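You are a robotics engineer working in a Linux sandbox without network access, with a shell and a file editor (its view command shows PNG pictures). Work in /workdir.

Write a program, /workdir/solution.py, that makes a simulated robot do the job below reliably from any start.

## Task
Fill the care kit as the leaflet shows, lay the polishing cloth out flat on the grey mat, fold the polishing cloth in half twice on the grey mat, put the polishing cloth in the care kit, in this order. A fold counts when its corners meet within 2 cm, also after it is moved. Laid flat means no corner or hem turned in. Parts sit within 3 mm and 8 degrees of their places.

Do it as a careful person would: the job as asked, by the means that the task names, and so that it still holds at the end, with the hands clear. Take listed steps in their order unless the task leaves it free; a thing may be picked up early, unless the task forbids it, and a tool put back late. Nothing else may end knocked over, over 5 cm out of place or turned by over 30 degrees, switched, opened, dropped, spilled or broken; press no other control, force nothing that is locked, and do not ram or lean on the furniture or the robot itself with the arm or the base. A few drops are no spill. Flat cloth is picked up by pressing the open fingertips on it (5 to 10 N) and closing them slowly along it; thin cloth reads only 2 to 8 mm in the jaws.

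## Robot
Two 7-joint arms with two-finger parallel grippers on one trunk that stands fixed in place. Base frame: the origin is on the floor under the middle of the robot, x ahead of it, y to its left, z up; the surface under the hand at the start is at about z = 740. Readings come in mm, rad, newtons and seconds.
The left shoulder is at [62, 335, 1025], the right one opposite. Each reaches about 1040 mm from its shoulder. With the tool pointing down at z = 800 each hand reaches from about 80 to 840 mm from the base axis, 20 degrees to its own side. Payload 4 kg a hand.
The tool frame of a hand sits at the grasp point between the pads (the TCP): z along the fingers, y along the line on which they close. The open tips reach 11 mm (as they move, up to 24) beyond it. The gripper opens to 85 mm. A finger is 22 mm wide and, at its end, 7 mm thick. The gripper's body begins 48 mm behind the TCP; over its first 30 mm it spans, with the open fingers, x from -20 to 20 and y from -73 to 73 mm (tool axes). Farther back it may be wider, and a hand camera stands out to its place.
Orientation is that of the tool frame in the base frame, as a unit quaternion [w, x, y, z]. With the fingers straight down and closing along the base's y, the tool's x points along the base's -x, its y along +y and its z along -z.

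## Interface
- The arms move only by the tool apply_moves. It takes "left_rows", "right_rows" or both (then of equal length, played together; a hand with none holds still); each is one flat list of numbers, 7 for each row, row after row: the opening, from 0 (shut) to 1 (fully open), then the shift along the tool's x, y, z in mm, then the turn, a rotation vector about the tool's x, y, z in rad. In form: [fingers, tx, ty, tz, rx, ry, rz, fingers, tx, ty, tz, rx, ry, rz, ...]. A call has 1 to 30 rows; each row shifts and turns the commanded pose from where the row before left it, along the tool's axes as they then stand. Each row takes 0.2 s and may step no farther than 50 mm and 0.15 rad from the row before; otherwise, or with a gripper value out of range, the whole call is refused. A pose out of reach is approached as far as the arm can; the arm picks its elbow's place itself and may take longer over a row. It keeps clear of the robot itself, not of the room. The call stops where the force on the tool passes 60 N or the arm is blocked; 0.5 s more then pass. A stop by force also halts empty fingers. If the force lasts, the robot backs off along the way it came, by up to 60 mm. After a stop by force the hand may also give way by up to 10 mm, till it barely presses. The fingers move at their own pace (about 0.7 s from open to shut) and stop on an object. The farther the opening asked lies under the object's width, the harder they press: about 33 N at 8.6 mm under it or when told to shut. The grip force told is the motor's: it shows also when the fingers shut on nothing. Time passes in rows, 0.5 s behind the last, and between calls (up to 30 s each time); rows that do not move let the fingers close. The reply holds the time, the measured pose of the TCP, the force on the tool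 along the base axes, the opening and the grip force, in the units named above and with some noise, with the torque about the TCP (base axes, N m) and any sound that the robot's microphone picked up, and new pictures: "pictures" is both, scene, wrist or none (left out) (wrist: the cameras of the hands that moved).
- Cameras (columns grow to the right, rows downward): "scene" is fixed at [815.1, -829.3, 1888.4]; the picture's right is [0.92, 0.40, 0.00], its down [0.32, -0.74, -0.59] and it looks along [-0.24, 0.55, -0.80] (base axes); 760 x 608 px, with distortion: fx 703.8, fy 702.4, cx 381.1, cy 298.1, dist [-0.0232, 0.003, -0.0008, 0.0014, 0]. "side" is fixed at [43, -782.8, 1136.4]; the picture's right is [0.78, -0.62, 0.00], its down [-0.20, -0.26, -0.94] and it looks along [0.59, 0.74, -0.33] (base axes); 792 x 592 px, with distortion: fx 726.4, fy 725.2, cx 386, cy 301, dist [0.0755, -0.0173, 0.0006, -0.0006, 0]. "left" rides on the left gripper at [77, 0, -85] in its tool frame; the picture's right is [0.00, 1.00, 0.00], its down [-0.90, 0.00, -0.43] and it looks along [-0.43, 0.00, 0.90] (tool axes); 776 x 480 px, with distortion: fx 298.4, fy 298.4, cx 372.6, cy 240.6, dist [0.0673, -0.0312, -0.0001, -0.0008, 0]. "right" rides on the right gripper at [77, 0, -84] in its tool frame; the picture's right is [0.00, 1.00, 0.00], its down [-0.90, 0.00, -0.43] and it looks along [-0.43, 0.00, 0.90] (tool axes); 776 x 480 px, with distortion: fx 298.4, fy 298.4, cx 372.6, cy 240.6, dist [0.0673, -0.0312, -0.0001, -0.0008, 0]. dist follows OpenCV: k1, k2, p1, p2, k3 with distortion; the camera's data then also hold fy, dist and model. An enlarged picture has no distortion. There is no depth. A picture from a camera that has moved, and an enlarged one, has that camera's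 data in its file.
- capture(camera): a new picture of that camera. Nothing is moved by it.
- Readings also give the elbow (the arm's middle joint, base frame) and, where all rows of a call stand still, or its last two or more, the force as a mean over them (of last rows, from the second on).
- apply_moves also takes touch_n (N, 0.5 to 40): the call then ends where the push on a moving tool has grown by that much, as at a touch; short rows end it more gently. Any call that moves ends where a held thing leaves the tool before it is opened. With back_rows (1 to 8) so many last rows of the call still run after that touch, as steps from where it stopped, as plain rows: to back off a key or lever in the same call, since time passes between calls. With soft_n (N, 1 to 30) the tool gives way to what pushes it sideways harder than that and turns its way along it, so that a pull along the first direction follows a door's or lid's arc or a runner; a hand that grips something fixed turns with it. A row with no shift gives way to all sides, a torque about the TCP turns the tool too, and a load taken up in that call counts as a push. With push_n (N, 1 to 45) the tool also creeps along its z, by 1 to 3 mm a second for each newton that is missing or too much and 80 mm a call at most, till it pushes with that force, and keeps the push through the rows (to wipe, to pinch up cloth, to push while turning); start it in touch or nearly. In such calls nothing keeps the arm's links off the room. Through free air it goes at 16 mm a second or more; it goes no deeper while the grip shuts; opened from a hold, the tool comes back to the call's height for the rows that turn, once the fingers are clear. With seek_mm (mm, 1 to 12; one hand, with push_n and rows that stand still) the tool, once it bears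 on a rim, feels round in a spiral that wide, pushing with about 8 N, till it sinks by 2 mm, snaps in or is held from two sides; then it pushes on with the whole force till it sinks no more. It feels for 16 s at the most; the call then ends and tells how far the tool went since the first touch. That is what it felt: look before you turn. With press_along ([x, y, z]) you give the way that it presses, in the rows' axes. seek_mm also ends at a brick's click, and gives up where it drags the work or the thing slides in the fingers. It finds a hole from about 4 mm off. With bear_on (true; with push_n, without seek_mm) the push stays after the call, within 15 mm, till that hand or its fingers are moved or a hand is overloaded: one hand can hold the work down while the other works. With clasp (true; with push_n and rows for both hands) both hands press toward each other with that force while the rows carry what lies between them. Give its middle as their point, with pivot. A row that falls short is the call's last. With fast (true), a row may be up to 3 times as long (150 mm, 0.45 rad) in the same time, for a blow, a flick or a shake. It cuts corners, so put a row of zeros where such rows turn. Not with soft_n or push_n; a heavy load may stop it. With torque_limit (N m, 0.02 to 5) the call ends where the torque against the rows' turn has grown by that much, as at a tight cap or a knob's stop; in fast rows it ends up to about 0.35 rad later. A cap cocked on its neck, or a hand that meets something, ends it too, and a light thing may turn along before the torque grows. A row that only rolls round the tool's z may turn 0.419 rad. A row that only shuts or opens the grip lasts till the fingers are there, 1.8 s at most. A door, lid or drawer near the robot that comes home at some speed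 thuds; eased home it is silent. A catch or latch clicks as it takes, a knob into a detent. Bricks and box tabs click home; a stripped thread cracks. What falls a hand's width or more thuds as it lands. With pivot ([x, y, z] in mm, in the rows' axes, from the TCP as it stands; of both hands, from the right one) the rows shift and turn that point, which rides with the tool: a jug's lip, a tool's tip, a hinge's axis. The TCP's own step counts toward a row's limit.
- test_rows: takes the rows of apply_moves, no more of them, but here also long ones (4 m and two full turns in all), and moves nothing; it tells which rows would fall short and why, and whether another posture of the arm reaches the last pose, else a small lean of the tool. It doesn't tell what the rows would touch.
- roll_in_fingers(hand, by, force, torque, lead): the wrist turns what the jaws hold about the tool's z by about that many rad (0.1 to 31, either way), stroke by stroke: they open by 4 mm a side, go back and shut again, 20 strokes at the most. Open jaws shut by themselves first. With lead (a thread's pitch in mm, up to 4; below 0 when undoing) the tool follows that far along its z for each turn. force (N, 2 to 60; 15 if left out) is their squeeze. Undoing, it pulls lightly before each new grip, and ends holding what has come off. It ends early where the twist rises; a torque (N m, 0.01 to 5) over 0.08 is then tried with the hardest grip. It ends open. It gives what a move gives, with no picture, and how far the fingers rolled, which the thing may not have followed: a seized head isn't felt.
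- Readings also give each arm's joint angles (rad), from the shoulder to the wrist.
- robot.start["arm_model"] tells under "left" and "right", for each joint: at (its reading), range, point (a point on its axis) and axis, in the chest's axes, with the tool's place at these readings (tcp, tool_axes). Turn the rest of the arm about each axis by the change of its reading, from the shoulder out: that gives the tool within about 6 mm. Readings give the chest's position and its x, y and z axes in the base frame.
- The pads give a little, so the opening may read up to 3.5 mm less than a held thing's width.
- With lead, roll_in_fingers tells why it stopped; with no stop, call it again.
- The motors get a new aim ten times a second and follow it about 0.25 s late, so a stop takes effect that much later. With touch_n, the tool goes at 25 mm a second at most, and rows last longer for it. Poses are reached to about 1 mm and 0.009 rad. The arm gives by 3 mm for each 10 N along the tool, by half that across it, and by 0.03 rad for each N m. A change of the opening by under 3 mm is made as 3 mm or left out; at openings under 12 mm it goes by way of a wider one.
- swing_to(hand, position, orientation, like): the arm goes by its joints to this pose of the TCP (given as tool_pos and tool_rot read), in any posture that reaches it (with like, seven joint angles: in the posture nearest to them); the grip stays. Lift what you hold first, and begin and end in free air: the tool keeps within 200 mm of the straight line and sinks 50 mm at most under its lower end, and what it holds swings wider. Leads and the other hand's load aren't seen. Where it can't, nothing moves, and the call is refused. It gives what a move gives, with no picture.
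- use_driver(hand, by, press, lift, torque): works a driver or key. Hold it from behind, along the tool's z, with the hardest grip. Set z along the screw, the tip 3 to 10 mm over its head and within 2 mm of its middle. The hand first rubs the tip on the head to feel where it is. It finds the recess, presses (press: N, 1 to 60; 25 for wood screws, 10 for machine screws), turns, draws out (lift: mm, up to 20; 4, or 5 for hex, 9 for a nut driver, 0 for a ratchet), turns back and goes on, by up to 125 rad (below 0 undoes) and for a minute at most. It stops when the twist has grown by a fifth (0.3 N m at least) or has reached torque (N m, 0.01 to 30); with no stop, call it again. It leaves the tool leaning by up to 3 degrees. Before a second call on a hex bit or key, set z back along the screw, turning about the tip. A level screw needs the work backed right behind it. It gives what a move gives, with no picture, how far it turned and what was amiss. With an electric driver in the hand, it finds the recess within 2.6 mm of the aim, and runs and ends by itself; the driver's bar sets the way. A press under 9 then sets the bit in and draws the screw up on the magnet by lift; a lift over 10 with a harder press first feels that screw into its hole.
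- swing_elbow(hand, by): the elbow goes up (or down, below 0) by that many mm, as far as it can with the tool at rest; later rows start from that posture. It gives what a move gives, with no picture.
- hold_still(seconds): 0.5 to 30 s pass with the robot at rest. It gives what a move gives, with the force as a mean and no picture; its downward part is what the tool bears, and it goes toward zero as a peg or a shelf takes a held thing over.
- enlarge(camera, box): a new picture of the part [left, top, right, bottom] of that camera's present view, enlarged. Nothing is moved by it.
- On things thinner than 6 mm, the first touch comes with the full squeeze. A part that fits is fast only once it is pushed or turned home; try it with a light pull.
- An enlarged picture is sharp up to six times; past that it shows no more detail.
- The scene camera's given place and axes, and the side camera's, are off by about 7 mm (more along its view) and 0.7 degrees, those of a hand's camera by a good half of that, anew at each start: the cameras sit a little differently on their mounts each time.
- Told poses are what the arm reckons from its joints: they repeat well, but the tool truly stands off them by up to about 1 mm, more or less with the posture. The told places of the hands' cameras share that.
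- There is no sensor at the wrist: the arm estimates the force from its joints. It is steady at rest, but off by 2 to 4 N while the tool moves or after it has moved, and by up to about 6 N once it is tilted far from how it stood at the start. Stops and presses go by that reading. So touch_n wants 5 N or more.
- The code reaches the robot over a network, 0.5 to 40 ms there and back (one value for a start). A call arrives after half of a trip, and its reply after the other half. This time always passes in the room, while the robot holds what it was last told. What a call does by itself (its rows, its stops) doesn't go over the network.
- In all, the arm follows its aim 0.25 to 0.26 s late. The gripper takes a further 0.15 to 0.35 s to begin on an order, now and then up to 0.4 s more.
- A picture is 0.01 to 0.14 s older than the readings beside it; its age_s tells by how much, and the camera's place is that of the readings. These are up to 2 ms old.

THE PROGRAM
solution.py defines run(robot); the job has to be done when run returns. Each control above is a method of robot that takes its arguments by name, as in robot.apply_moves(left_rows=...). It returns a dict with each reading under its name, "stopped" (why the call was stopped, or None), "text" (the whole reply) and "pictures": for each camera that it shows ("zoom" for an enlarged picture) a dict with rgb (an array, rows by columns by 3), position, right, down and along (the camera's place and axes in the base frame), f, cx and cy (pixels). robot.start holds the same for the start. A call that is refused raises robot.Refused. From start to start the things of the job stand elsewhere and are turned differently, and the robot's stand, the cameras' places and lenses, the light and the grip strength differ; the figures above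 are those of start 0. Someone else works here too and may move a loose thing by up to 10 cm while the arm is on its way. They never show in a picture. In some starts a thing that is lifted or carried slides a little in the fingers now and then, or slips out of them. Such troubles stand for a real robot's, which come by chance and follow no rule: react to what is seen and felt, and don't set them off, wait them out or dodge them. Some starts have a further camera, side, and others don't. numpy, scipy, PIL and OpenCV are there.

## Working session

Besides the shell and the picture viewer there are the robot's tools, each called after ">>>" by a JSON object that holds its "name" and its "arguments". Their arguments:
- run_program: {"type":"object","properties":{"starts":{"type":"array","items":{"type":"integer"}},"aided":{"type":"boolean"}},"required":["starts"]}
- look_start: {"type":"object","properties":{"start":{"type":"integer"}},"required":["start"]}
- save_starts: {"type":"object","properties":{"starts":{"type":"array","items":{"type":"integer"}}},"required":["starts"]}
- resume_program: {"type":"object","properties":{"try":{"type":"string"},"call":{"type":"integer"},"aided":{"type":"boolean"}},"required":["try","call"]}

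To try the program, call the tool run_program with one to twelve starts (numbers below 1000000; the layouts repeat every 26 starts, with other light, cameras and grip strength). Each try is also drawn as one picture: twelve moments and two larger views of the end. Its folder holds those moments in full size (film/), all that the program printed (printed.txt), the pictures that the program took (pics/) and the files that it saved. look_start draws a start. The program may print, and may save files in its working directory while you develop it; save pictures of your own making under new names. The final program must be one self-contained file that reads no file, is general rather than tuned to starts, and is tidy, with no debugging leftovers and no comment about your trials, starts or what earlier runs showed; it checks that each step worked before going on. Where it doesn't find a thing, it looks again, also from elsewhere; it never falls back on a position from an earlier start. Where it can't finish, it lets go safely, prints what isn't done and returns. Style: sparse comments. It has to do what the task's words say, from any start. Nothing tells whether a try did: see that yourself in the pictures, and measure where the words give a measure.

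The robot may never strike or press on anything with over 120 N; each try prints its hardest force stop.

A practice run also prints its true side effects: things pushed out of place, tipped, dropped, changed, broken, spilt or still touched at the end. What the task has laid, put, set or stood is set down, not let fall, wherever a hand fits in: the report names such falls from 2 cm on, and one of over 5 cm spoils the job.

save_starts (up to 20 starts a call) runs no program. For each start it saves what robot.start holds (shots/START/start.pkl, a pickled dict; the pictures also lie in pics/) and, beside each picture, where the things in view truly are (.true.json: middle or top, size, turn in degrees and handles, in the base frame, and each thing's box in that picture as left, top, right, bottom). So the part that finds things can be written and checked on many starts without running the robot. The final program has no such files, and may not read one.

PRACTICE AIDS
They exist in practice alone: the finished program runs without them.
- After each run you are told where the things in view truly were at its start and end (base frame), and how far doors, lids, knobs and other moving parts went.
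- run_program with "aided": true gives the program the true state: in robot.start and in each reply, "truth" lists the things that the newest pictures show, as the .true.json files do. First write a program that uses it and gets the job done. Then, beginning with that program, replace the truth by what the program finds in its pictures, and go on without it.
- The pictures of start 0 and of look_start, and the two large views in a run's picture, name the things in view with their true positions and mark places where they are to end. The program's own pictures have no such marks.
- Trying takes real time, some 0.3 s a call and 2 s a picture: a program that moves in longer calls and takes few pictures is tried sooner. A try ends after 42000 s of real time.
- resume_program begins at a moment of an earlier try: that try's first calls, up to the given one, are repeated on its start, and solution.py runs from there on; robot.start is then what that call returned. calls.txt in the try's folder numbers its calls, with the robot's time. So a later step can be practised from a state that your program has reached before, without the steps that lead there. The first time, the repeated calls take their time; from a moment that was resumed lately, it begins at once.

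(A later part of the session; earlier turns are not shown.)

```bash
cd /workdir; cat src/e_cloth_sight.py src/f_arms.py src/i_run.py; cat dev/w1.py dev/e7.py dev/mk.sh dev/mkr.sh dev/show.sh
```

```text
# ---------------------------------------------------------------- seeing the cloth

CLOTH, CLOTH_SIZE = TABLE + 1, 300.0

Tip = namedtuple("Tip", "place index angle inward")


def yellowness(rgb):
    return (rgb[..., :2].min(2) - rgb[..., 2]) / (rgb.max(2) + 10)


def cloth_mask(views, chart):
    """Where every view that has a clear look shows yellow."""
    least = np.full(chart.points.shape[:2], np.inf)
    for view in views:
        tone = view.sample(yellowness(cv2.GaussianBlur(view.rgb, (0, 0), 0.7)), chart.points)
        least = np.minimum(least, np.where(view.sample(view.clear, chart.points) > 0.99, tone, np.inf))
    least[np.isinf(least)] = 0
    disc = cv2.getStructuringElement(cv2.MORPH_ELLIPSE, (11, 11))
    core = cv2.dilate(cv2.erode(np.uint8(least > 0.36), np.ones((3, 3))), disc, iterations=2)
    return cv2.morphologyEx(core & (least > 0.2), cv2.MORPH_CLOSE, disc)


class Outline:
    """The cloth's rim as seen from above: a point every millimetre, counter-clockwise."""

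    def __init__(self, views, centre, azimuth=0.0):
        chart = Chart(centre, (340, 460), 1.0)
        mask = cloth_mask(views, chart)
        self.inside = chart.points[cv2.distanceTransform(mask, cv2.DIST_L2, 3) > 22] - UP
        rims = cv2.findContours(mask, cv2.RETR_EXTERNAL, cv2.CHAIN_APPROX_NONE)[0]
        rim = max(rims, key=cv2.contourArea, default=None)
        self.area = 0.0 if rim is None else cv2.contourArea(rim) / CLOTH_SIZE ** 2
        if self.area < 0.04:
            raise Trouble("the cloth is not to be seen")
        rim = ndimage.gaussian_filter1d(rim[:, 0].astype(float), 1.2, axis=0, mode="wrap")
        points = chart.place(rim[:, 1], rim[:, 0]) - UP
        if np.cross(points, np.roll(points, -1, 0))[:, 2].sum() < 0:
            points = points[::-1]
        run = np.cumsum(np.linalg.norm(points - np.roll(points, 1, 0), axis=1))
        self.points = np.stack([np.interp(np.arange(int(run[-1])), run, p, period=run[-1]) for p in points.T], 1)
        self.centre = self.points.mean(0)

        # Sides and corners of the box-like shape, from the far left corner round by the left side.
        self.azimuth = azimuth + wrap(cv2.minAreaRect(self.points[:, :2].astype(np.float32))[2] - azimuth, 90)
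        ends = [self.extreme(self.azimuth + 45 + 90 * k) for k in range(4)]
        self.corners = self.points[ends]
        self.sides = [self.between(a, b) for a, b in zip(ends, np.roll(ends, -1))]
        self.lengths = np.linalg.norm(self.corners - np.roll(self.corners, -1, 0), axis=1)

    def extreme(self, azimuth):
        return int(np.argmax(self.points @ heading(azimuth)))

    def along(self, index, steps):
        return unit(self.points[(index + steps) % len(self.points)] - self.points[index])

    def between(self, first, last):
        return np.roll(self.points, -first, 0)[:(last - first) % len(self.points) + 1]

    def middle(self, side):
        points = self.sides[side]
        return points[len(points) // 2]

    def tips(self, scale=18):
        ahead, behind = (np.roll(self.points, s, 0) - self.points for s in (-scale, scale))
        angle = np.degrees(np.arctan2(np.cross(ahead, behind)[:, 2], (ahead * behind).sum(1))) % 360
        sharpest = ndimage.minimum_filter1d(angle, 2 * scale, mode="wrap")
        return [Tip(self.points[i], i, angle[i], unit(unit(ahead[i]) + unit(behind[i])))
                for i in np.flatnonzero((angle == sharpest) & (angle < 128))]

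    def breadth(self, tip):
        """The angle that the rim makes well behind a tip; a corner that lies doubled is narrow."""
        ways = [self.points[(tip.index + 90 * s) % len(self.points)] - self.points[(tip.index + 15 * s) % len(self.points)] for s in (-1, 1)]
        return (bearing(ways[0]) - bearing(ways[1])) % 360

    def ends(self, ahead):
        """Left and right end of the far (1) or near (-1) edge; a ripple's tip stands out ahead, not aside."""
        return [self.points[self.extreme(self.azimuth + SIDE[hand] * (90 - 28 * ahead))] for hand in HANDS]

    def line(self, side):
        """A point on the side's middle part and the unit vector along it."""
        points = self.sides[side]
        points = points[len(points) // 5:len(points) - len(points) // 5]
        return points.mean(0), unit(np.arange(len(points)) @ (points - points.mean(0)))

    def is_open(self):
        """All four corners are out; ripples may remain."""
        return self.area > 0.83 and self.lengths.min() > 225

    def is_sharp(self, corner):
        return any(tip.angle < 112 and norm(tip.place - self.corners[corner]) < 5 for tip in self.tips())

    def is_flat(self):
        return self.area > 0.92 and self.lengths.min() > 277 and all(map(self.is_sharp, range(4)))

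    def is_strip(self):
        """Halves that miss each other make the shape longer or wider."""
        return self.area > 0.44 and 280 < self.lengths[::2].min() and (self.lengths < (313, 158, 313, 158)).all()

    def is_square(self):
        return 0.21 < self.area < 0.266 and 122 < self.lengths.min() and self.lengths.max() < 161


# ---------------------------------------------------------------- motion

SHOULDER = {"left": vec(62, 335, 1025), "right": vec(62, -335, 1025)}
WRIST, WRIST_RANGE = 309.5, (285, 706)
EASY_JOINTS = [-0.3, 0.5, -0.8, 1.8, 0.6, 0.9, -0.9]

Pose = namedtuple("Pose", "place axes width", defaults=(None, None, None))


class Blocked(Trouble):
    """A move was stopped by force or fell short."""


class Slipped(Trouble):
    """What was held is no longer in the fingers."""


def touching(point, axes, width=0.0):
    """The pose that puts the lowest edge of the fingertips at the point."""
    rise = 11 * abs(axes[2, 0]) + (width / 2 + 5) * abs(axes[2, 1])
    shift = level(axes[:, 0]) * 6 * np.clip(axes[2, 0] * 4, -1, 1)
    return Pose(point - axes[:, 2] * tip_length(width) + UP * rise + shift, axes, width)


def stretch(hand, pose):
    return norm(pose.place - WRIST * pose.axes[:, 2] - SHOULDER[hand])


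def in_reach(hand, pose):
    return WRIST_RANGE[0] < stretch(hand, pose) < WRIST_RANGE[1]


def least_lean(hand, point, azimuth, least):
    return next((lean for lean in range(least, 60, 2) if stretch(hand, touching(point, aim(azimuth, lean))) < WRIST_RANGE[1]), 60)


class Arms:
    """Moves the hands through legs: dicts of hand -> Pose, with optional "step" (mm a row) and "rows"."""

    def __init__(self, robot):
        self.robot, self.reply = robot, robot.start
        self.mounts = {hand: np.zeros(6) for hand in HANDS}
        self.goal = {hand: self.pose(hand) for hand in HANDS}

    def read(self, hand, name):
        return self.reply[f"{hand}_{name}"]

    def pose(self, hand):
        w, x, y, z = self.read(hand, "tool_rot")
        return Pose(vec(*self.read(hand, "tool_pos")), Rotation.from_quat([x, y, z, w]).as_matrix(),
                    min(self.read(hand, "grip_width"), 85.0))

    def moved(self, hand, shift, width=None):
        return Pose(self.goal[hand].place + shift, None, width)

    def split(self, legs, step):
        now = {hand: self.goal[hand] for hand in HANDS if any(hand in leg for leg in legs)}
        path = []
        for leg in legs:
            end = {hand: Pose(*(a if b is None else b for a, b in zip(now[hand], leg.get(hand, Pose())))) for hand in now}
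            spin = {hand: Rotation.from_matrix(now[hand].axes.T @ end[hand].axes).as_rotvec() for hand in now}
            count = math.ceil(max([leg.get("rows", 1)] + [norm(v) / 0.14 for v in spin.values()]
                                  + [norm(end[hand].place - now[hand].place) / leg.get("step", step) for hand in now]))
            for s in np.arange(1, count + 1) / count:
                path.append({hand: Pose(a.place + (end[hand].place - a.place) * s,
                                        a.axes @ Rotation.from_rotvec(spin[hand] * s).as_matrix(),
                                        a.width + (end[hand].width - a.width) * s) for hand, a in now.items()})
            now = end
        return path

    def rows(self, path):
        rows = {}
        for hand in path[0]:
            last, flat = self.goal[hand], []
            for pose in (entry[hand] for entry in path):
                flat += [np.clip(pose.width / 85, 0, 1), *(last.axes.T @ (pose.place - last.place)),
                         *Rotation.from_matrix(last.axes.T @ pose.axes).as_rotvec()]
                last = pose
            rows[hand + "_rows"] = [float(v) for v in flat]
        return rows

    def resync(self, hands, exact):
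        """Takes the measured pose for the commanded one; unless exact, only where they clearly differ."""
        for hand in hands:
            goal, now = self.goal[hand], self.pose(hand)
            turned = Rotation.from_matrix(goal.axes.T @ now.axes).magnitude() > 0.015
            self.goal[hand] = Pose(now.place, now.axes if exact or turned else goal.axes, goal.width)

    def go(self, *legs, step=45.0, holding=(), **options):
        """Plays the legs; True if they ran to the end, False if a touch ended them."""
        path, setbacks = self.split(legs, step), 0
        while path:
            batch = path[:30]
            self.reply = self.robot.apply_moves(**self.rows(batch), **options)
            self.goal.update(batch[-1])
            stopped = self.reply["stopped"] or ""
            short = re.search(r"out of reach.*?row (\d+)", self.reply["text"])
            if stopped or short or "push_n" in options:
                self.resync(batch[0], "now the measured" in self.reply["text"])
            row = re.search(r"row (\d+)", stopped) or short
            if stopped and row:
                for hand, pose in batch[min(int(row[1]), len(batch)) - 1].items():
                    self.goal[hand] = self.goal[hand]._replace(width=pose.width)
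            for hand in holding:
                if not self.holds(hand):
                    raise Slipped(f"the {hand} hand lost its hold")
            if stopped and "left the tool" not in stopped:
                if "touch_n" in options or "push_n" in options:
                    return False
                raise Blocked(stopped)
            if not row:
                path = path[30:]
                continue
            setbacks += 1
            if setbacks > 6:
                raise Blocked("a pose is out of reach")
            path = path[int(row[1]) - bool(stopped):]
            if path:
                path = self.split([path[0]], step) + path[1:]
        return True

    def holds(self, hand):
        """Shut fingers hold cloth if they stand apart at all; fingers round a part, if they press."""
        return self.read(hand, "grip_width") > 0.5 if self.goal[hand].width < 1 else self.read(hand, "finger_force") > 4

    def tension(self):
        return (self.read("right", "contact_force")[1] - self.read("left", "contact_force")[1]) / 2

    def look(self, *legs, free=True, **options):
        """Moves, lets the arms settle and gives the views of the hands that moved."""
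        hands = [hand for hand in HANDS if any(hand in leg for leg in legs)]
        path = self.split(legs + ({hands[0]: Pose()},), options.pop("step", 45.0))
        if len(path) > 30:
            self.go(*path[:-1], **options)
            path = path[-1:]
        self.go(*path, pictures="wrist", **options)
        self.resync([hand for hand in hands if free and norm(self.pose(hand).place - self.goal[hand].place) > 2], False)
        pictures = self.reply["pictures"]
        return {hand: View(pictures.get(hand) or self.robot.capture(camera=hand)["pictures"][hand],
                           self.mounts[hand], self.pose(hand)) for hand in hands}

    def at_ease(self, hand):
        """The elbow is up or a little out, and neither shoulder nor wrist is bent backward."""
        now, joints = self.pose(hand), self.read(hand, "joint angles")
        line = unit(now.place - WRIST * now.axes[:, 2] - SHOULDER[hand])
        out, elbow = unit(np.cross(UP, line)), self.read(hand, "elbow") - SHOULDER[hand]
        swivel = math.degrees(math.atan2(SIDE[hand] * elbow @ out, elbow @ np.cross(line, out)))
        return -15 < swivel < 45 and joints[1] > 0 and joints[5] > 0 and abs(joints[6] - EASY_JOINTS[6]) < 2

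    def swing(self, hand, pose):
        """Takes the arm to the pose in its easy posture; False where it can't get there that way."""
        x, y, z, w = Rotation.from_matrix(pose.axes).as_quat().tolist()
        try:
            self.reply = self.robot.swing_to(hand=hand, position=pose.place.tolist(), orientation=[w, x, y, z], like=EASY_JOINTS)
        except self.robot.Refused:
            return False
        self.goal[hand] = self.goal[hand]._replace(place=pose.place, axes=pose.axes)
        if self.reply["stopped"]:
            self.resync([hand], True)
        return not self.reply["stopped"]

    def ease(self):
        for hand in HANDS:
            if not self.at_ease(hand) and not self.swing(hand, self.goal[hand]):
                with contextlib.suppress(self.robot.Refused):
                    self.reply = self.robot.swing_elbow(hand=hand, by=400)

    def facing(self, hand, azimuth):
        """Legs that roll the upright hand to the azimuth by the way that unwinds the wrist."""
        now = bearing(self.goal[hand].axes[:, 0])
        wound = -SIDE[hand] * math.degrees(self.read(hand, "joint angles")[6])
        change = min((wrap(azimuth - now) + k for k in (0, 360, -360)), key=lambda c: abs(wound + c))
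        return [{hand: Pose(None, aim(now + change * s))} for s in (0.5, 1)]


# ---------------------------------------------------------------- the job

def survey(arms):
    """Finds the mat and the kit and calibrates the hand cameras on them; gives both and the views taken."""
    for x, y, z in ((520, 230, 330), (580, 150, 380), (480, 320, 300), (600, 280, 400)):
        high = {hand: Pose(vec(x, SIDE[hand] * y, TABLE + z), aim(0, 28), 85) for hand in HANDS}
        for hand in HANDS:
            if not arms.swing(hand, high[hand]):
                arms.go({hand: Pose(level(arms.goal[hand].place, TABLE + 320))}, *arms.facing(hand, 0))
        views = arms.look(high)
        mat, kit = find_mat(list(views.values())), find_kit(views["right"], vec(700, -300, 0), (250, 250))
        if mat is None or kit is None:
            continue
        views = list(views.items())
        for azimuth, y, z in ((-60, 40, 230), (60, -20, 150)):
            views += arms.look({"right": Pose(kit.at(-110, y, TABLE + 150), aim(azimuth, 25)),
                                "left": Pose(mat.at(-110, 200 + azimuth, TABLE + z), aim(-azimuth, 25))}).items()
        mat, kit, error = calibrate(views, arms.mounts, mat, kit)
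        if error < 0.8:
            return mat, kit, [view for _, view in views]
    raise Trouble("the mat and the kit are not to be seen")


class Enough(Exception): pass
PLAN = {394: dict(drop='right'), 405: dict(drop='left'), 417: dict(drop='right'), 395: dict(drop='both'), 423: dict(drop='both')}
_reached = Folder.reached
def reached(self, stage, cloth):
    r = _reached(self, stage, cloth)
    if stage: log('   reached', stage, bool(r))
    if not r and (stage > 1 and stage > self.stage or self.arms.reply['t'] > LIMIT) or stage and self.arms.reply['t'] > LIMIT + 30: raise Enough()
    return r
Folder.reached = reached
_put_down = Folder.put_down
def put_down(self):
    import sys; log('   MISHAP', repr(sys.exc_info()[1])[:150]); _put_down(self)
Folder.put_down = put_down
_note = Folder.note
def note(self, tag):
    _note(self, tag)
    if tag == 'hung' and V.get('drop') in ('left', 'right', 'both'):
        if V['drop'] == 'both':
            self.arms.go({h: self.arms.moved(h, vec(190, 0, -60)) for h in HANDS})
        self.arms.go({h: Pose(width=20) for h in (HANDS if V['drop'] == 'both' else [V['drop']])}, {'right': Pose(), 'rows': 3}); V['drop'] = 'done'
        raise Slipped('forced')
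Folder.note = note
for name in ('brush', 'trail', 'stroke'): traced(Folder, name)
LIMIT = 230
def run(robot):
    V.update(PLAN.get(startno(), {})); robot = Spy(robot); arms = Arms(robot); mat, kit, views = survey(arms); f = Folder(arms, mat, kit); log(V)
    try:
        f.put_away(); log('DONE', arms.reply['t'], tc()[0].tolist())
    except (Trouble, Enough) as e:
        log('TROUBLE', repr(e)); say(arms, 'trouble', *HANDS)
def tell(f, tag, centre=None, half=100):
    if centre is not None: snap(f.arms, centre, half)
    C = tc()[0]
    log('   ', tag, widths(f.arms), [f.arms.read(h, 'contact_force') for h in HANDS], ints(C[2]), ints(C[[0, 1, 3]] - C[2]))
def run(robot):
    arms, f = resumed(robot, CAL); var = VARIANTS[variant() % len(VARIANTS)]; log(os.getcwd(), var)
    views = [View(robot.start['pictures'][h], arms.mounts[h], arms.pose(h)) for h in HANDS] if 'left' in robot.start['pictures'] else None
    square = Outline(views, f.mat.at(z=CLOTH + 1), 0) if views else f.look(azimuth=0)
    pin, half, thick, press = var
    point, across = square.line(1)
    frame = Frame(*point[:2], bearing(across) + 90)
    x, y = frame.local(square.points).T
    centre = (y[x < pin].min() + y[x < pin].max()) / 2
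    C = frame.at(40, centre - 70, TABLE + 15)
    pins = either_side(frame.at(pin, centre), frame.yaw, half); W = pin + 14
    def grip(z, w):
        tilt = math.degrees(math.asin(thick / (max(w, 14) + 6)))
        return abreast({h: p - heading(frame.yaw) * w / 2 + UP * z for h, p in pins.items()}, frame.yaw, tilt, w)
    beside = {hand: pose._replace(place=pose.place + heading(frame.yaw + 90) * SIDE[hand] * 30) for hand, pose in grip(110, W).items()}
    arms.go(beside, grip(45, W), grip(14, W))
    ws = np.linspace(W, 13, int((W - 13) / 4) + 1)[1:]
    arms.go(*(grip(z, W) for z in (5, 0, -press, -press)), *(grip(-press, w) for w in ws), grip(-2, 0), grip(-2, 0)); tell(f, 'shut', C, 45)
    arms.go({h: arms.moved(h, heading(frame.yaw) * 40 + UP * 150) for h in HANDS}, step=30); tell(f, 'hang', C + UP * 135 + heading(frame.yaw) * 40, 45)
VARIANTS = [(42, 56, 2.0, 4), (42.5, 56, 1.0, 4), (42, 56, 3.2, 4), (42, 56, 2.6, 6.5)]
#!/bin/bash
cd /workdir; cat src/[a-i]_*.py dev/spy.py dev/wc.py dev/w0.py "$@" > solution.py; python dev/undef.py solution.py
#!/bin/bash
# dev/mkr.sh source_run experiment.py : builds a resume experiment
cd /workdir; n=$(ls runs | tail -1 | cut -c1-3); cat src/[a-i]_*.py dev/spy.py dev/wc.py dev/w0.py dev/v0.py "$2" > solution.py
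echo "FIRST = $((10#$n + 1))" >> solution.py; echo "CAL = \"$(grep -h '^cal' runs/$1/log.txt | head -1)\"" >> solution.py; python dev/undef.py solution.py
#!/bin/bash
cd /workdir; date; for r in $(ls runs | tail -${1:-1}); do tail -n +2 runs/$r/log.txt | cut -c1-240; done
python - "$@" <<'PY'
import sys, glob, cv2, os
sys.path.insert(0, 'dev'); from mont import mont
n = int(sys.argv[1]) if len(sys.argv) > 1 else 1
fs = [f for r in sorted(os.listdir('runs'))[-n:] for f in sorted(glob.glob(f'runs/{r}/pics/*zoom.png'))]; W = int(sys.argv[3]) if len(sys.argv) > 3 else 520
ims = [cv2.resize(cv2.imread(f), (W, int(W * .78)), interpolation=cv2.INTER_AREA) for f in fs]
if ims: cv2.imwrite('view/z.png', mont(ims, int(sys.argv[2]) if len(sys.argv) > 2 else 3, 1.0, [f[5:8] + '/' + f[-12:-9] for f in fs]))
PY
```

```bash
cd /workdir; cat src/d_part_sight.py src/g_parts.py
```

```text
# ---------------------------------------------------------------- seeing the parts

OWN, TRIM, ANY = 1, 2, 3        # a band shows the part's own colour, its trim, or either

Part = namedtuple("Part", "name colour radius height grip bands")       # bands: from, to, lower and upper radius, kind
Sighting = namedtuple("Sighting", "foot axis score")

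PARTS = (Part("cleaner bottle", "blue", 14, 72, 30, ((0, 17, 14, 14, OWN), (17, 42, 14, 14, ANY), (42, 48, 14, 14, OWN),
                                                    (48, 52, 14, 10, OWN), (52, 72, 8, 8, TRIM))),
         Part("polish tin", "red", 22, 29, 21, ((0, 19.5, 21.5, 21.5, TRIM), (19.5, 29, 22, 22, OWN), (29, 29.1, 16, 16, ANY))),
         Part("black loupe", "black", 16, 34, 21, ((0, 12, 16, 16, OWN), (12, 26, 16, 13, OWN), (26, 30, 13.2, 13.2, TRIM),
                                                  (30, 34, 13, 13, OWN), (34, 34.1, 11, 11, ANY))),
         Part("link tube", "green", 9, 58, 30, ((0, 46, 8.7, 8.7, TRIM), (46, 58, 9, 9, OWN))))
LENS = Part("loupe's lens", "grey", 11, 34, 21, ((31, 31.1, 11, 11, OWN),))
RING = Part("loupe's ring", "gold", 13, 34, 21, ((26, 30, 13.2, 13.2, OWN), (30, 34, 13, 13, TRIM)))


def ramp(values, low, high):
    return np.clip((values - low) / (high - low), 0, 1).astype(np.float32)


def share(values, mask):
    return values[mask].sum() / (mask.sum() + 1)


def evidence(view, part, near):
    """Two maps: how much each pixel looks like the part's own colour, and like its trim."""
    rgb = cv2.GaussianBlur(view.rgb, (0, 0), 0.7)
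    grey = rgb[(rgb.min(2) > 0.72 * rgb.max(2)) & (rgb.max(2) > 70) & (rgb.max(2) < 245)]
    if len(grey):
        white = np.median(grey / grey.mean(1, keepdims=True), 0)
        rgb = rgb / white
    (r, g, b), top = np.moveaxis(rgb, 2, 0), rgb.max(2) + 10
    scale = 1 / max(view.pixel_size(near), 0.25)
    if part.colour in ("black", "gold"):
        ground = cv2.morphologyEx(top, cv2.MORPH_CLOSE, np.ones((int(24 * scale) * 2 + 1,) * 2))
        own = ramp(1 - top / ground, 0.2, 0.45) * ramp(-abs(b - r) / top, -0.3, -0.2)
        gold = ramp(yellowness(rgb), 0.1, 0.3) * cv2.dilate(own, np.ones((int(4 * scale) * 2 + 1,) * 2))
        return (own, gold) if part.colour == "black" else (gold, 0 * own)
    own = {"blue": ramp(np.minimum(g - r - 0.35 * (b - r), 0.35 * (b - r)) / top, 0.02, 0.08),
           "red": ramp((r - g - abs(g - b)) / top, 0.1, 0.26), "green": ramp((g - np.maximum(r, b)) / top, 0.06, 0.24),
           "grey": ramp(np.log(np.minimum(top, b + 10)), 3.4, 5)}[part.colour]
    edges = np.hypot(*np.gradient(np.log(top))) * scale
    return own, ramp(cv2.GaussianBlur(edges, (0, 0), 2.5 * scale), 0.005, 0.05)


def mark_height(part):
    bands = [band for band in part.bands if band[4] == OWN]
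    return (bands[0][0] + bands[-1][1]) / 2


def sink(part, axis):
    """How far the part reaches below the middle of its foot."""
    return part.radius * math.hypot(*axis[:2]) - min(0, part.height * axis[2])


class Matcher:
    """Scores poses of a part near a point by drawing it into the views."""

    def __init__(self, part, views, maps, point, border=5):
        self.part, self.windows = part, []
        for view, (own, trim) in zip(views, maps):
            (u, v), size = view.project(point), view.pixel_size(point)
            if size > 0 and view.sample(view.clear, point[None, None])[0, 0] > 0.99:
                half, margin = (part.radius + 48) / max(size, 0.25), np.ones((int(border / max(size, 0.25)) * 2 + 1,) * 2)
                box = np.s_[max(int(v - half), 0):int(v + half), max(int(u - half), 0):int(u + half)]
                self.windows.append((view, vec(box[1].start, box[0].start), margin, view.clear[box] > 0.99, own[box], trim[box]))

    def score(self, foot, axis):
        side = unit(np.cross(axis, vec(0.6, 0.7, 0.39)))
        ring, bands = circle(24) @ np.array([side, np.cross(axis, side), axis]), np.array(self.part.bands)
        rings = foot + bands[:, :2, None, None] * axis + bands[:, 2:4, None, None] * ring
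        scores = []
        for view, origin, margin, clear, own, trim in self.windows:
            drawn, pixels = np.zeros(clear.shape, np.uint8), np.int32((view.project(rings) - origin) * 16)
            along = (view.pose()[0] - foot) @ axis
            for i in np.argsort(-abs(bands[:, 0] - along) - abs(bands[:, 1] - along) + 1e-3 * bands[:, 0] * np.sign(along - bands[:, 0])):
                cv2.fillConvexPoly(drawn, cv2.convexHull(pixels[i].reshape(-1, 2)), int(bands[i, 4]), cv2.LINE_4, 4)
            mine, second = (drawn == OWN) & clear, (drawn == TRIM) & clear
            around = (cv2.dilate(drawn & OWN, margin) > (drawn & OWN)) & clear
            scores.append(0.85 * (share(own, mine) - share(own, around)) + 0.15 * share(trim, second))
        return sum(scores) / max(len(scores), 1)

    def fit(self, mark, axis, freedom=3):
        """Refines the coloured middle's x and y, then z, then the axis; a part rests on or above the table."""
        def pose(x):
            x = np.pad(x, (0, 6 - freedom))
            way = Rotation.from_rotvec(x[3:] / 20).apply(axis)
            foot = mark + x[:3] - way * mark_height(self.part)
            return foot + UP * max(0, TABLE + sink(self.part, way) - foot[2]), way

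        def cost(x):
            foot, way = pose(x)
            return 0.002 * (foot[2] - sink(self.part, way) - TABLE) - self.score(foot, way)

        fit = minimize(cost, np.zeros(freedom), method="Nelder-Mead", options={
            "initial_simplex": np.eye(freedom + 1, freedom) * 4 - 0.5, "xatol": 0.15, "fatol": 0.003, "maxfev": 50 * freedom})
        return Sighting(*pose(fit.x), -fit.fun)


def candidates(part, views, maps, centre, half, count=5):
    """Points in the room at which two views or more show a patch of the part's colour."""
    chart, best, heights = Chart(level(centre), half, 3.0), 0, 0
    holes = [np.ones((int(11 / max(view.pixel_size(level(centre, TABLE)), 0.5)) * 2 + 1,) * 2) for view in views]
    layers = [np.dstack([cv2.morphologyEx(own, cv2.MORPH_CLOSE, hole), view.clear]) for view, (own, _), hole in zip(views, maps, holes)]
    for z in TABLE + np.arange(10, 70, 10):
        seen = np.array([view.sample(layer, chart.points + UP * z) for view, layer in zip(views, layers)])
        patch = np.sort(seen[..., 0] * (seen[..., 1] > 0.99), 0)[-2]
        score = cv2.GaussianBlur(patch, (0, 0), part.radius / 4.5) - cv2.GaussianBlur(patch, (0, 0), part.radius / 1.8)
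        heights, best = np.where(score > best, z, heights), np.maximum(score, best)
    rows, cols = np.nonzero((best == ndimage.maximum_filter(best, 13)) & (best > 0.08))
    order = np.argsort(-best[rows, cols])[:count]
    return [chart.place(row, col) + UP * heights[row, col] for row, col in zip(rows[order], cols[order])]


def locate(part, views, centre, half):
    """Where and how the part stands or lies, or None."""
    maps = [evidence(view, part, level(centre, TABLE + 20)) for view in views]
    best = Sighting(None, None, 0.0)
    for mark in candidates(part, views, maps, centre, half):
        matcher = Matcher(part, views, maps, mark)
        found = matcher.fit(mark, UP)
        if found.score < 0.75:
            mark = found.foot + UP * mark_height(part)
            ways = sorted([*circle(16), -UP], key=lambda way: -matcher.score(mark - way * mark_height(part), way))
            other = max((matcher.fit(mark, way, 6) for way in ways[:4]), key=lambda s: s.score)
            if other.score > found.score + 0.05 and other.axis[2] < 0.7:
                found = other
        best = max(best, found, key=lambda s: s.score)
        if best.score > 0.65:
            break
    return best if best.score > 0.4 else None


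def telltale(part, for_black):
    """What shows of a part among dark fingers or sockets: all above the insert, but of the black loupe only a bright detail."""
    depth = INSERT_TOP - KIT_FLOOR
    bands = [(max(band[0], depth), *band[1:]) for band in part.bands if band[1] > depth]
    return for_black if part.colour == "black" else part._replace(bands=bands)


def foot_in_hand(part, view, foot, ahead):
    """Where the held part's foot is, near where it is due."""
    model = telltale(part, LENS)
    rise = UP * mark_height(model)
    matcher = Matcher(model, [view], [evidence(view, model, foot + rise)], foot + rise, 2)
    start = max((foot + ahead * shift for shift in range(-12, 13)), key=lambda place: matcher.score(place, UP))
    return matcher.fit(start + rise, UP, 2).foot


def is_seated(part, views, foot):
    """The part stands upright in the socket whose floor is at the foot."""
    model = telltale(part, RING)
    mark = foot + UP * mark_height(model)
    found = Matcher(model, views, [evidence(view, model, mark) for view in views], mark, 2).fit(mark, UP)
    is_seated.last = found.foot - foot, round(found.score, 2)
    return found.score > (0.13 if model is RING else 0.4) and norm(level(found.foot - foot)) < 5 and abs(found.foot[2] - foot[2]) < 6


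# ---------------------------------------------------------------- filling the kit

Grip = namedtuple("Grip", "hand azimuth lean room useful")

INSERTING = 50, 25              # azimuth and lean of the right hand at the sockets
RIGHTING_LEAN = 55              # a toppled part is taken at this lean and turned by a right angle


def upright(seen):
    return seen.axis[2] > 0.7


def grasp(part, seen, axes):
    """The open hand round the part."""
    width = 2 * part.radius
    if abs(seen.axis[2]) > 0.7:
        base = seen.foot if upright(seen) else seen.foot + seen.axis * part.height
        return Pose(base + UP * part.grip - axes[:, 2] * (tip_length(width) - 1), axes, width + 16)
    point = seen.foot + seen.axis * min(part.grip, part.height / 2 + 2) - UP * min(part.radius - 2.5, 10)
    return touching(point, axes, width)._replace(width=width + 16)


def workable(hand, pose):
    return in_reach(hand, pose) and in_reach(hand, pose._replace(place=level(pose.place, TABLE + 125)))


def room(pose, obstacles):
    """The hand's least level distance from upright cylinders (x, y, top, radius) that reach up to it."""
    tip, half = tip_length(pose.width), pose.width / 2
    points = [(x, s * (half + y), tip - z) for x in (-12, 12) for s in (1, -1) for y, z in ((0, 0), (9, 0), (10, 20), (18, 40), (28, 62))]
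    points += [(x, y, z) for x, z, wide in ((-22, -48, 45), (22, -48, 45), (60, -75, 25), (102, -80, 25), (-45, -80, 35), (-75, -110, 30))
               for y in (-wide, 0, wide)]
    points = pose.place + np.array(points) @ pose.axes.T
    gaps = np.linalg.norm(points[:, None, :2] - obstacles[:, :2], axis=2) - obstacles[:, 3]
    return float(np.min(gaps, where=points[:, 2:] < obstacles[:, 2] + 6, initial=99))


class Packer:
    """Only the right hand reaches the sockets; what is too far for it, the left hand brings nearer."""

    def __init__(self, arms, mat, kit, views):
        self.arms, self.mat, self.kit = arms, mat, kit
        self.seated = []
        self.seen = {part: locate(part, views, mat.at(50, 370), (290, 220)) for part in PARTS}
        self.note_cloth(views)

    def note_cloth(self, views):
        chart = Chart(self.mat.at(z=CLOTH + 6), (260, 360), 2.0)
        self.cloth = chart.points[::4, ::4][cloth_mask(views, chart)[::4, ::4] > 0]

    def socket(self, part, z=KIT_FLOOR):
        return self.kit.at(*SOCKETS[PARTS.index(part), :2], z)

    def empty(self):
        return [i for i, part in enumerate(PARTS) if part not in self.seated]

    def obstacles(self, but):
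        rim = [(x, y) for x in (-262, 40) for y in range(-105, 106, 15)] + [(x, y) for y in (-112, 112) for x in range(-260, 41, 15)]
        rows = [[*self.kit.at(x, y, KIT_RIM), 2] for x, y in rim]
        for part, seen in self.seen.items():
            if seen and part is not but:
                for share in (0.25, 0.75):
                    middle = seen.foot + seen.axis * part.height * share
                    rows.append([*middle[:2], seen.foot[2] + sink(part, -seen.axis), part.radius])
        return np.array(rows)

    def rest(self, hand):
        place = self.mat.at(-150, 0) if hand == "right" else self.mat.at(-170, 0)
        return {hand: Pose(vec(max(place[0], 450), 570 if hand == "left" else -290, TABLE + 250), aim(0, 22), 85)}

    def risen(self, *hands, height=125):
        """The leg, if one is needed, that lifts the hands clear of the parts."""
        places = {hand: self.arms.goal[hand].place for hand in hands}
        leg = {hand: Pose(level(place, TABLE + height)) for hand, place in places.items() if place[2] < TABLE + height - 5}
        return [{**leg, "step": 25}] if leg else []

    def call(self, hand):
        """Clears the table's middle for one hand."""
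        other = HANDS[hand == "left"]
        if norm(self.arms.goal[other].place - self.rest(other)[other].place) > 10:
            self.arms.go(*self.risen(other), self.rest(other))
        self.arms.ease()

    # Looking

    def search(self, part):
        """Looks over the whole table, from other places each time."""
        arms, mat = self.arms, self.mat
        for back, height in ((-130, 300), (-40, 330), (-170, 230)):
            views = []
            for y, azimuth in ((0, 0), (130, 15), (-110, -15)):
                views += arms.look(*self.risen(*HANDS, height=170), {
                    hand: Pose(level(vec(max(470, mat.x + back), np.clip(mat.y, -40, 30) + SIDE[hand] * 210 + 30 + y), TABLE + height), aim(azimuth, 25), 85)
                    for hand in HANDS}).values()
            self.note_cloth(views)
            found = [locate(part, views, mat.at(x, y), half) for x, y, half in ((50, 380, (290, 210)), (-30, 0, (210, 200)), (-20, -330, (220, 160)))]
            self.seen[part] = max(filter(None, found), key=lambda seen: seen.score, default=None)
            if self.seen[part]:
                return
        raise Trouble(f"the {part.name} is not to be seen")

    def viewpoints(self, hand, point):
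        """Two poses in reach from which the point is seen near and aslant."""
        for offset in (0, -40, 40, -80, 80, -110):
            for lean in (25, 44):
                azimuth = bearing(point - SHOULDER[hand]) + offset
                ahead, aside = heading(azimuth), heading(azimuth + 90)
                shifts = -ahead * 160, aside * np.sign(aside @ vec(-1, 0.5, 0)) * 70 - ahead * 85
                poses = [Pose(level(point, TABLE + 125) + shift, aim(azimuth, lean), 85) for shift in shifts]
                if all(in_reach(hand, pose) for pose in poses):
                    return poses
        raise Blocked("a part cannot be looked at")

    def inspect(self, part, hand):
        """Finds the part and its neighbours anew from close by."""
        point = self.seen[part].foot
        self.call(hand)
        views = [self.arms.look(*self.risen(hand), {hand: pose})[hand] for pose in self.viewpoints(hand, point)]
        self.seen[part] = locate(part, views, point, (130, 130))
        for other, seen in self.seen.items():
            if other is not part and other not in self.seated:
                found = locate(other, views, point, (130, 130))
                self.seen[other] = found if found and found.score > 0.6 else seen

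    def check_sockets(self, parts):
        arms, kit = self.arms, self.kit
        self.call("right")
        views = [arms.look(*self.risen("right"), {"right": Pose(kit.at(-125, y, TABLE + 150), aim(kit.yaw + 20, 25), 85)})["right"] for y in (-70, 20)]
        self.kit = track_kit(views, kit, [i for i, part in enumerate(PARTS) if part not in parts]) or kit
        self.seated = [part for part in parts if is_seated(part, views, self.socket(part))]
        self.seen.update({part: Sighting(self.socket(part), UP, 1.0) for part in parts})

    # Planning

    def choose_grip(self, part, seen):
        """The hand and attitude that leave room round the part; a useful grip can insert it or, if toppled, right it."""
        obstacles, options = self.obstacles(part), []
        for hand in HANDS:
            radial = bearing(seen.foot - SHOULDER[hand])
            around = radial + np.arange(-100, 101, 10)
            if upright(seen):
                attitudes = [(azimuth, lean) for lean in {"left": (20, 32, 44), "right": INSERTING[1:]}[hand] for azimuth in around]
            elif seen.axis[2] < -0.7:
                attitudes = [(azimuth, RIGHTING_LEAN) for azimuth in around]
            else:
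                footward = bearing(-seen.axis)
                attitudes = [(footward, RIGHTING_LEAN)] + [(footward + flip, lean) for flip in (0, 180) for lean in (25, 10, -10)]
            for azimuth, lean in attitudes:
                pose, askew = grasp(part, seen, aim(azimuth, lean)), abs(wrap(azimuth - radial))
                if askew < 105 and workable(hand, pose):
                    gap = room(pose, obstacles)
                    useful = hand == "right" if upright(seen) else lean == RIGHTING_LEAN
                    merit = min(gap, 22) + 4 * min(gap - 6, 0) + 16 * useful - 0.05 * askew - 0.15 * abs(lean - 25) * upright(seen)
                    options.append((merit, Grip(hand, wrap(azimuth), lean, gap, useful)))
        return max(options, default=(0, None))[1]

    def free_spot(self, part, grip):
        """A bare place from which the part can be taken usefully; gives the part's pose there, the hand's and its azimuth."""
        hand, seen, others = grip.hand, self.seen[part], self.obstacles(part)
        held, righting = grasp(part, seen, aim(grip.azimuth, grip.lean)), grip.lean == RIGHTING_LEAN

        def merit(spot):
            bare = min(np.linalg.norm(self.cloth[:, :2] - spot[:2], axis=1).min(initial=200),
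                       (np.linalg.norm(others[:, :2] - spot[:2], axis=1) - others[:, 3]).min() - 25) - part.radius
            y = self.mat.local(spot)[1] - MAT_HALF
            return min(bare, 45) + 3 * min(bare - 15, 0) + 8 * (y > 0) - 15 * (abs(y) < part.radius + 4) - 0.05 * abs(spot[0] - 530)

        best = -np.inf, None
        for spot in sorted((self.mat.at(x, y) for x in range(-175, -20, 25) for y in range(80, 340, 25)), key=merit, reverse=True):
            for offset in (-90, 90, -75, 75) if righting else (0, -30, 30, -60, 60, -85, 85, -100, 100):
                azimuth = bearing(spot - SHOULDER[hand]) + SIDE[hand] * offset
                axes = aim(azimuth, grip.lean - 90 * righting)
                spin = axes @ held.axes.T
                axis = spin @ seen.axis
                goal = Sighting(spot + UP * sink(part, axis) - level(axis) * part.height / 2, axis, 1.0)
                pose = Pose(goal.foot + spin @ (held.place - seen.foot), axes, held.width)
                onward = all(workable(hand, pose._replace(axes=aim(azimuth, lean))) for lean in (grip.lean, grip.lean - 45 * righting)) \
                    and workable(hand, pose) and self.choose_grip(part, goal)
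                gap = min(room(pose, others), onward.room, 20) - 25 * (not onward.useful) if onward else -np.inf
                if gap > 12:
                    return goal, pose, azimuth
                best = max(best, (gap, (goal, pose, azimuth)), key=lambda option: option[0])
        if best[1] is None:
            raise Trouble(f"there is no free place for the {part.name}")
        return best[1]

    # Handling

    def take(self, part, grip):
        arms, hand, width = self.arms, grip.hand, 2 * part.radius
        pose = grasp(part, self.seen[part], aim(grip.azimuth, grip.lean))
        arms.go({hand: pose._replace(place=level(pose.place, TABLE + 125))}, {hand: pose._replace(place=pose.place + UP * 45), "step": 25},
                {hand: pose, "step": 14}, {hand: Pose()}, {hand: Pose(width=width + 3)}, {hand: Pose(width=width - 7 - 3 * (part.colour == "black")), "rows": 2},
                {hand: Pose(), "rows": 2})
        if not arms.holds(hand) or arms.pose(hand).width > width + 4:
            raise Slipped(f"the {part.name} was missed")

    def carry(self, part, hand, *poses, clear=0.0):
        """Legs that lift the part just over all that is in the way and take it to above the poses."""
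        now, base = self.arms.goal[hand], self.seen[part].foot[2] - sink(part, self.seen[part].axis)
        track = np.linspace(now.place[:2], poses[-1].place[:2], 40)
        things = np.vstack([self.obstacles(part), np.c_[self.cloth[:, :2], np.tile((TABLE + 32, 0), (len(self.cloth), 1))]])
        gaps = np.linalg.norm(things[:, None, :2] - track, axis=2).min(1) - things[:, 3]
        top = things[gaps < part.radius + 40, 2].max(initial=max(base, TABLE + clear)) + 10
        z = now.place[2] - base + max(top, base + 10, TABLE + clear)
        return [{hand: Pose(level(now.place, z)), "step": 18}] + [{hand: Pose(level(pose.place, z), pose.axes)} for pose in poses]

    def move(self, hand, *legs, **options):
        return self.arms.go(*legs, step=30, holding=[hand], **options)

    def let_go(self, part, hand):
        arms = self.arms
        arms.go({hand: Pose(width=2 * part.radius + 9), "rows": 2}, {hand: Pose(), "rows": 2}, {hand: arms.moved(hand, UP * 36), "step": 14},
                *self.risen(hand))

    def set_down(self, part, hand, place):
        self.move(hand, {hand: Pose(place + UP * 14), "step": 20})
        self.move(hand, {hand: Pose(place - UP * 4), "step": 6}, touch_n=6)
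        self.let_go(part, hand)

    def shift(self, part, grip):
        """Brings the part to a free place, and rights it on the way if the grip allows."""
        hand = grip.hand
        goal, pose, azimuth = self.free_spot(part, grip)
        self.take(part, grip)
        turning = [Pose(pose.place, aim(azimuth, grip.lean))] * (grip.lean == RIGHTING_LEAN)
        self.move(hand, *self.carry(part, hand, *turning, pose, clear=50 * len(turning)))
        self.set_down(part, hand, pose.place)
        self.seen[part] = goal

    def insert(self, part, grip):
        arms, hand, seen = self.arms, "right", self.seen[part]
        standing = Sighting(np.zeros(3), UP, 1.0)
        self.take(part, grip)
        for attempt in range(3):
            kit, axes = self.kit, aim(self.kit.yaw + INSERTING[0], INSERTING[1])
            reach = grasp(part, standing, axes).place
            before = self.socket(part, INSERT_TOP + 22) - heading(kit.yaw) * 70
            legs = self.carry(part, hand, Pose(before + reach, axes)) if attempt == 0 else []
            self.move(hand, *legs, {hand: Pose(before + reach, axes), "step": 20})
            view = arms.look({hand: Pose()}, holding=[hand])[hand]
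            self.kit = track_kit([view], kit, self.empty()) or kit
            if norm(self.kit.at() - kit.at()) < 15:
                break
        due = arms.pose(hand).place - reach
        reach = reach + due - foot_in_hand(part, view, due, unit(level(axes[:, 0])))
        self.move(hand, {hand: Pose(self.socket(part, INSERT_TOP + 22) + reach), "step": 24}, {hand: Pose(self.socket(part, INSERT_TOP + 12) + reach)})
        self.move(hand, {hand: Pose(self.socket(part, KIT_FLOOR - 3) + reach), "step": 5}, touch_n=8)

        def depth():
            return INSERT_TOP + reach[2] - arms.pose(hand).place[2]

        self.note(f"inhand {reach - grasp(part, standing, axes).place} depth {depth():.1f}")
        press = {"push_n": 10, "press_along": (axes.T @ -UP).tolist()}
        if depth() < 12:
            self.move(hand, {hand: Pose(), "rows": 5}, **press)
        if depth() < 4:
            self.move(hand, {hand: Pose(), "rows": 8}, seek_mm=5, **press)
        if depth() < 4:
            floor = self.kit.at(-120, 0, KIT_FLOOR)
            self.move(hand, {hand: arms.moved(hand, UP * 25), "step": 12}, {hand: Pose(level(floor, INSERT_TOP + 22) + reach)})
            self.set_down(part, hand, floor + reach)
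            self.seen[part] = seen._replace(foot=floor)
        else:
            self.let_go(part, hand)
            self.check_sockets(self.seated + [part])

    def advance(self, part):
        if self.seen[part] is None or not self.choose_grip(part, self.seen[part]):
            self.search(part)
        before = self.seen[part]
        grip = self.choose_grip(part, before)
        if grip is None:
            raise Trouble(f"the {part.name} is out of reach")
        self.inspect(part, grip.hand)
        seen = self.seen[part]
        again = seen and self.choose_grip(part, seen)
        if again and again.hand == grip.hand and norm(seen.foot - before.foot) < 30:
            (self.insert if upright(seen) and again.useful else self.shift)(part, again)

    def release(self):
        """After a mishap: lowers what is still held until it bears on something, and opens the hands."""
        arms = self.arms
        for hand in HANDS:
            if arms.holds(hand):
                arms.go({hand: Pose(level(arms.goal[hand].place, TABLE + 25)), "step": 6}, touch_n=6)
            if arms.goal[hand].width < 85:
                arms.go({hand: Pose(width=min(85, arms.pose(hand).width + 14)), "rows": 4}, *self.risen(hand))

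    def fill(self):
        for _ in range(40):
            part = next((part for part in PARTS if part not in self.seated), None)
            if part is None:
                return
            try:
                self.advance(part)
            except (Slipped, Blocked):
                self.release()
                self.seen[part] = None
        raise Trouble(f"the {part.name} would not go into its socket")

    def note(self, tag):
        pass
```

```bash
cd /workdir; cat dev/spy.py dev/wc.py dev/w0.py dev/v0.py dev/w2.py; ls runs | tail -30; nproc
```

```text
# ---- development only
import os, pickle, time
TRUTH = {}
np.set_printoptions(precision=1, suppress=True, linewidth=200)
def log(*a):
    with open("log.txt", "a") as f: print(*a, file=f)
def startno(): return int(re.search(r"start(\d+)", os.getcwd())[1])
def say(arms, tag, *hands):
    r = arms.reply
    log(f"[{arms.robot.n}] t={r['t']} {tag}", *[f"| {h[0]} p={r[h+'_tool_pos']} F={r[h+'_contact_force']} w={r[h+'_grip_width']} gf={r[h+'_finger_force']}" for h in hands])
def snap(arms, centre, half=170):
    c = arms.robot.start['pictures'].get('side')
    if c is None: return
    d = centre - c["position"]; z = d @ c["along"]; u, v = c["cx"] + c["f"] * d @ c["right"] / z, c["cy"] + c["f"] * d @ c["down"] / z
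    k = half * c["f"] / z; H, W = c["rgb"].shape[:2]
    try: arms.robot.enlarge(camera='side', box=[int(max(0, u - k)), int(max(0, v - k * .78)), int(min(W, u + k)), int(min(H, v + k * .78))])
    except Exception as e: log('snap', e)
class Spy:
    def __init__(self, robot): self.robot, self.start, self.n, self.Refused = robot, robot.start, 0, robot.Refused; self.note(robot.start, 'start')
    def note(self, r, name):
        for t in r.get("truth") or []: TRUTH[t["name"] + ("_top" if "top" in t else "")] = t
        extra = [l[:260] for l in r["text"].split("\n") if not l.startswith(("left_", "right_", "chest", "t:")) and "joints allow" not in l and l.strip() and name not in ('start', 'enlarge', 'capture')]
        if extra: log(f"    <{self.n}>", *extra)
        if r.get("pictures") and name != 'enlarge':
            slim = {k: v for k, v in r.items() if k != 'pictures'}
            slim['pictures'] = {c: {k: v for k, v in p.items() if k != 'rgb'} for c, p in r['pictures'].items()}
            pickle.dump((slim, dict(TRUTH)), open(f"r{self.n:03d}.pkl", "wb"))
    def __getattr__(self, name):
        def call(**kw):
            r = getattr(self.robot, name)(**kw); self.n += 1; self.note(r, name); return r
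        return call
def ints(a): return np.round(a).astype(int).tolist()
def tc():
    c = TRUTH['polishing cloth']; return np.array(c['own_corners'], float), c
def cloth_truth():
    if 'polishing cloth' not in TRUTH: return ''
    C, c = tc(); P = C[:, :2]
    return f"T {ints(P)} open={c['lies_open']} top={c['top_z']:.0f} max={max(norm(a - b) for a in P for b in P):.0f}"
def traced(cls, name, after=None):
    old = getattr(cls, name, None)
    if old is None: return
    def new(self, *a, **k):
        if after is None: log(f"[{self.arms.robot.n}] t={self.arms.reply['t']} {name}")
        r = old(self, *a, **k)
        if after: after(self, r, *a, **k)
        return r
    setattr(cls, name, new)
def widths(arms): return ' '.join(f"{h[0]}={arms.read(h, 'grip_width')}/{arms.read(h, 'finger_force'):.0f}" for h in HANDS)
def seen(self, o, *a, **k): log(f"  [{self.arms.robot.n}] see A={o.area:.3f} L={ints(o.lengths)} tips={[int(t.angle) for t in o.tips()]}", cloth_truth())
for name in ('spread', 'tug', 'shake_out', 'put_down', 'fold_once', 'fold_twice', 'stow', 'flatten', 'untuck'): traced(Folder, name)
traced(Folder, 'look', seen); traced(Folder, 'stow', seen)
traced(Folder, 'pinch', lambda self, r, grip, width, *a, **k: log('   pinch', width, widths(self.arms)))
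_survey = survey
def survey(arms):
    mat, kit, views = _survey(arms); log('cal', ints(mat), TRUTH['grey mat_top']['top'], arms.mounts); return mat, kit, views
def note(self, tag):
    log('   ', tag, widths(self.arms), ints(tc()[0]))
Folder.note = note
Packer.note = lambda self, tag: log('   ', tag)
def part_truth(part):
    t = TRUTH.get(part.name)
    return t and (vec(*t['centre']), t['tilt'])
def seen_line(part, s):
    t = part_truth(part)
    if s is None or t is None: return f"{part.colour} seen={s is not None} true={t}"
    return f"{part.colour} at {ints(s.foot)} err={s.foot + s.axis * part.height / 2 - t[0]} tilt={math.degrees(math.acos(np.clip(s.axis[2], -1, 1))):.0f}/{t[1]} s={s.score:.2f}"
def ptrace(name, after=None):
    old = getattr(Packer, name)
    def new(self, *a, **k):
        if after is None: log(f"[{self.arms.robot.n}] t={self.arms.reply['t']} {name}", *[x.colour if isinstance(x, Part) else f"{x.hand[0]} az={x.azimuth:.0f} lean={x.lean} room={x.room:.0f}" for x in a if isinstance(x, (Part, Grip))])
        r = old(self, *a, **k)
        if after: after(self, r, *a, **k)
        return r
    setattr(Packer, name, new)
for name in ('search', 'shift', 'insert', 'release'): ptrace(name)
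ptrace('__init__', lambda self, r, *a: [log('  survey', seen_line(p, s)) for p, s in self.seen.items()])
for name in ('inspect', 'search'): ptrace(name, lambda self, r, part, *a: log(f'  [{self.arms.robot.n}] saw', seen_line(part, self.seen[part])))
ptrace('take', lambda self, r, part, grip: log('   took', widths(self.arms), part_truth(part)))
_is_seated = is_seated
def is_seated(part, views, foot):
    r = _is_seated(part, views, foot); t = part_truth(part); log('   seated', part.colour, r, *is_seated.last, 'true', t[0] - foot - UP * part.height / 2, t[1]); return r
def resumed(robot, text):
    robot = Spy(robot); arms = Arms(robot)
    m = eval(re.search(r"cal (\[.*?\]) (\[.*?\])", text)[2]); M = eval(re.search(r"(\{'left.*?\})", text)[1], {'array': np.array})
    for h in HANDS: arms.mounts[h][:] = M[h]; arms.goal[h] = arms.goal[h]._replace(width=85 if arms.goal[h].width > 84 else arms.goal[h].width)
    log(text); mat = Frame(m[0] + 0.5, m[1], 0); return arms, Folder(arms, mat, Frame(mat.x + 92, mat.y - 322, 0))
def snap(arms, centre, half=170, cam='side'):
    if cam not in CAMS:
        try: CAMS[cam] = arms.robot.capture(camera=cam)['pictures'][cam]
        except Exception: CAMS[cam] = None
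    c = CAMS[cam]
    if c is None: return
    d = centre - c["position"]; z = d @ c["along"]; u, v = c["cx"] + c["f"] * d @ c["right"] / z, c["cy"] + c["f"] * d @ c["down"] / z
    k = half * c["f"] / z; H, W = c["rgb"].shape[:2]
    arms.robot.enlarge(camera=cam, box=[int(max(0, u - k)), int(max(0, v - k * .78)), int(min(W, u + k)), int(min(H, v + k * .78))])
CAMS = {}
def variant():
    """Counts the runs of this solution, so that several resumes in a row try several variants."""
    mine = int(os.path.basename(os.getcwd())[:3]) if os.path.basename(os.getcwd())[:3].isdigit() else 0
    return mine - FIRST
def run(robot):
    robot = Spy(robot); arms = Arms(robot); mat, kit, views = survey(arms)
    try:
        Packer(arms, mat, kit, views).fill(); log('DONE', arms.reply['t'])
    except Trouble as e:
        log('TROUBLE', repr(e)); say(arms, 'trouble', *HANDS); arms.go({h: Pose() for h in HANDS}, pictures='both')
050_start364
050_start365
050_start366
050_start367
050_start368
050_start371
050_start372
050_start375
050_start378
050_start379
050_start383
050_start386
051_start364
052_start390
052_start391
052_start392
052_start393
052_start394
052_start395
052_start397
052_start404
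052_start405
052_start409
052_start417
052_start423
053_start409
054_start409
055_start409
056_start409
057_start409
2
```

```bash
cd /workdir; sed -i 's/^VARIANTS = .*/VARIANTS = [(41, 55, 1.0, 4), (42, 56, 0.3, 4), (43.5, 57, 1.3, 4), (42, 56, -0.5, 4), (38, 56, 0.8, 4)]/' dev/e7.py; dev/mkr.sh 052_start409 dev/e7.py
```

```text
(no output)
```

>>> {"name": "resume_program", "arguments": {"try": "052_start409", "call": 38, "aided": true}}

```text
start 409: the program ran to its end; ended at 138 s after 6 calls; force stops 0; side effects: ck cloth is still touched; picture: runs/058_start409/film.png
truly, at the start (base frame, mm): link tube middle [679.0, 488.0, 769.0], turned -84.0 degrees; cleaner bottle middle [479.0, 480.0, 776.0], turned 174.0 degrees; polish tin middle [702.0, 409.0, 754.0], turned 132.0 degrees; black loupe middle [498.0, 306.0, 757.0], turned 138.0 degrees; polishing cloth middle [687.0, 155.0, 747.0], its own corners [[565.0, 168.0, 741.0], [521.0, 91.0, 744.0], [788.0, 74.0, 741.0], [782.0, 315.0, 742.0]], 44% lying open; grey mat top [665.0, 90.0, 740.0], turned -90.0 degrees; care kit top [607.0, -232.0, 745.0], turned -90.0 degrees; care kit middle [645.0, -232.0, 753.0], turned -90.0 degrees
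truly, at the end (base frame, mm): link tube middle [679.0, 488.0, 769.0], turned -84.0 degrees; cleaner bottle middle [479.0, 480.0, 776.0], turned 174.0 degrees; polish tin middle [702.0, 409.0, 754.0], turned 132.0 degrees; black loupe middle [498.0, 306.0, 757.0], turned 138.0 degrees; polishing cloth middle [627.0, 1.0, 855.0], its own corners [[648.0, -75.0, 793.0], [644.0, -70.0, 796.0], [646.0, -79.0, 799.0], [628.0, -72.0, 796.0]], 5% lying open; grey mat top [665.0, 90.0, 740.0], turned -90.0 degrees; care kit top [607.0, -232.0, 745.0], turned -90.0 degrees; care kit middle [645.0, -232.0, 753.0], turned -90.0 degrees; care kit leaflet middle [953.0, 16.0, 873.0], turned -93.0 degrees
```

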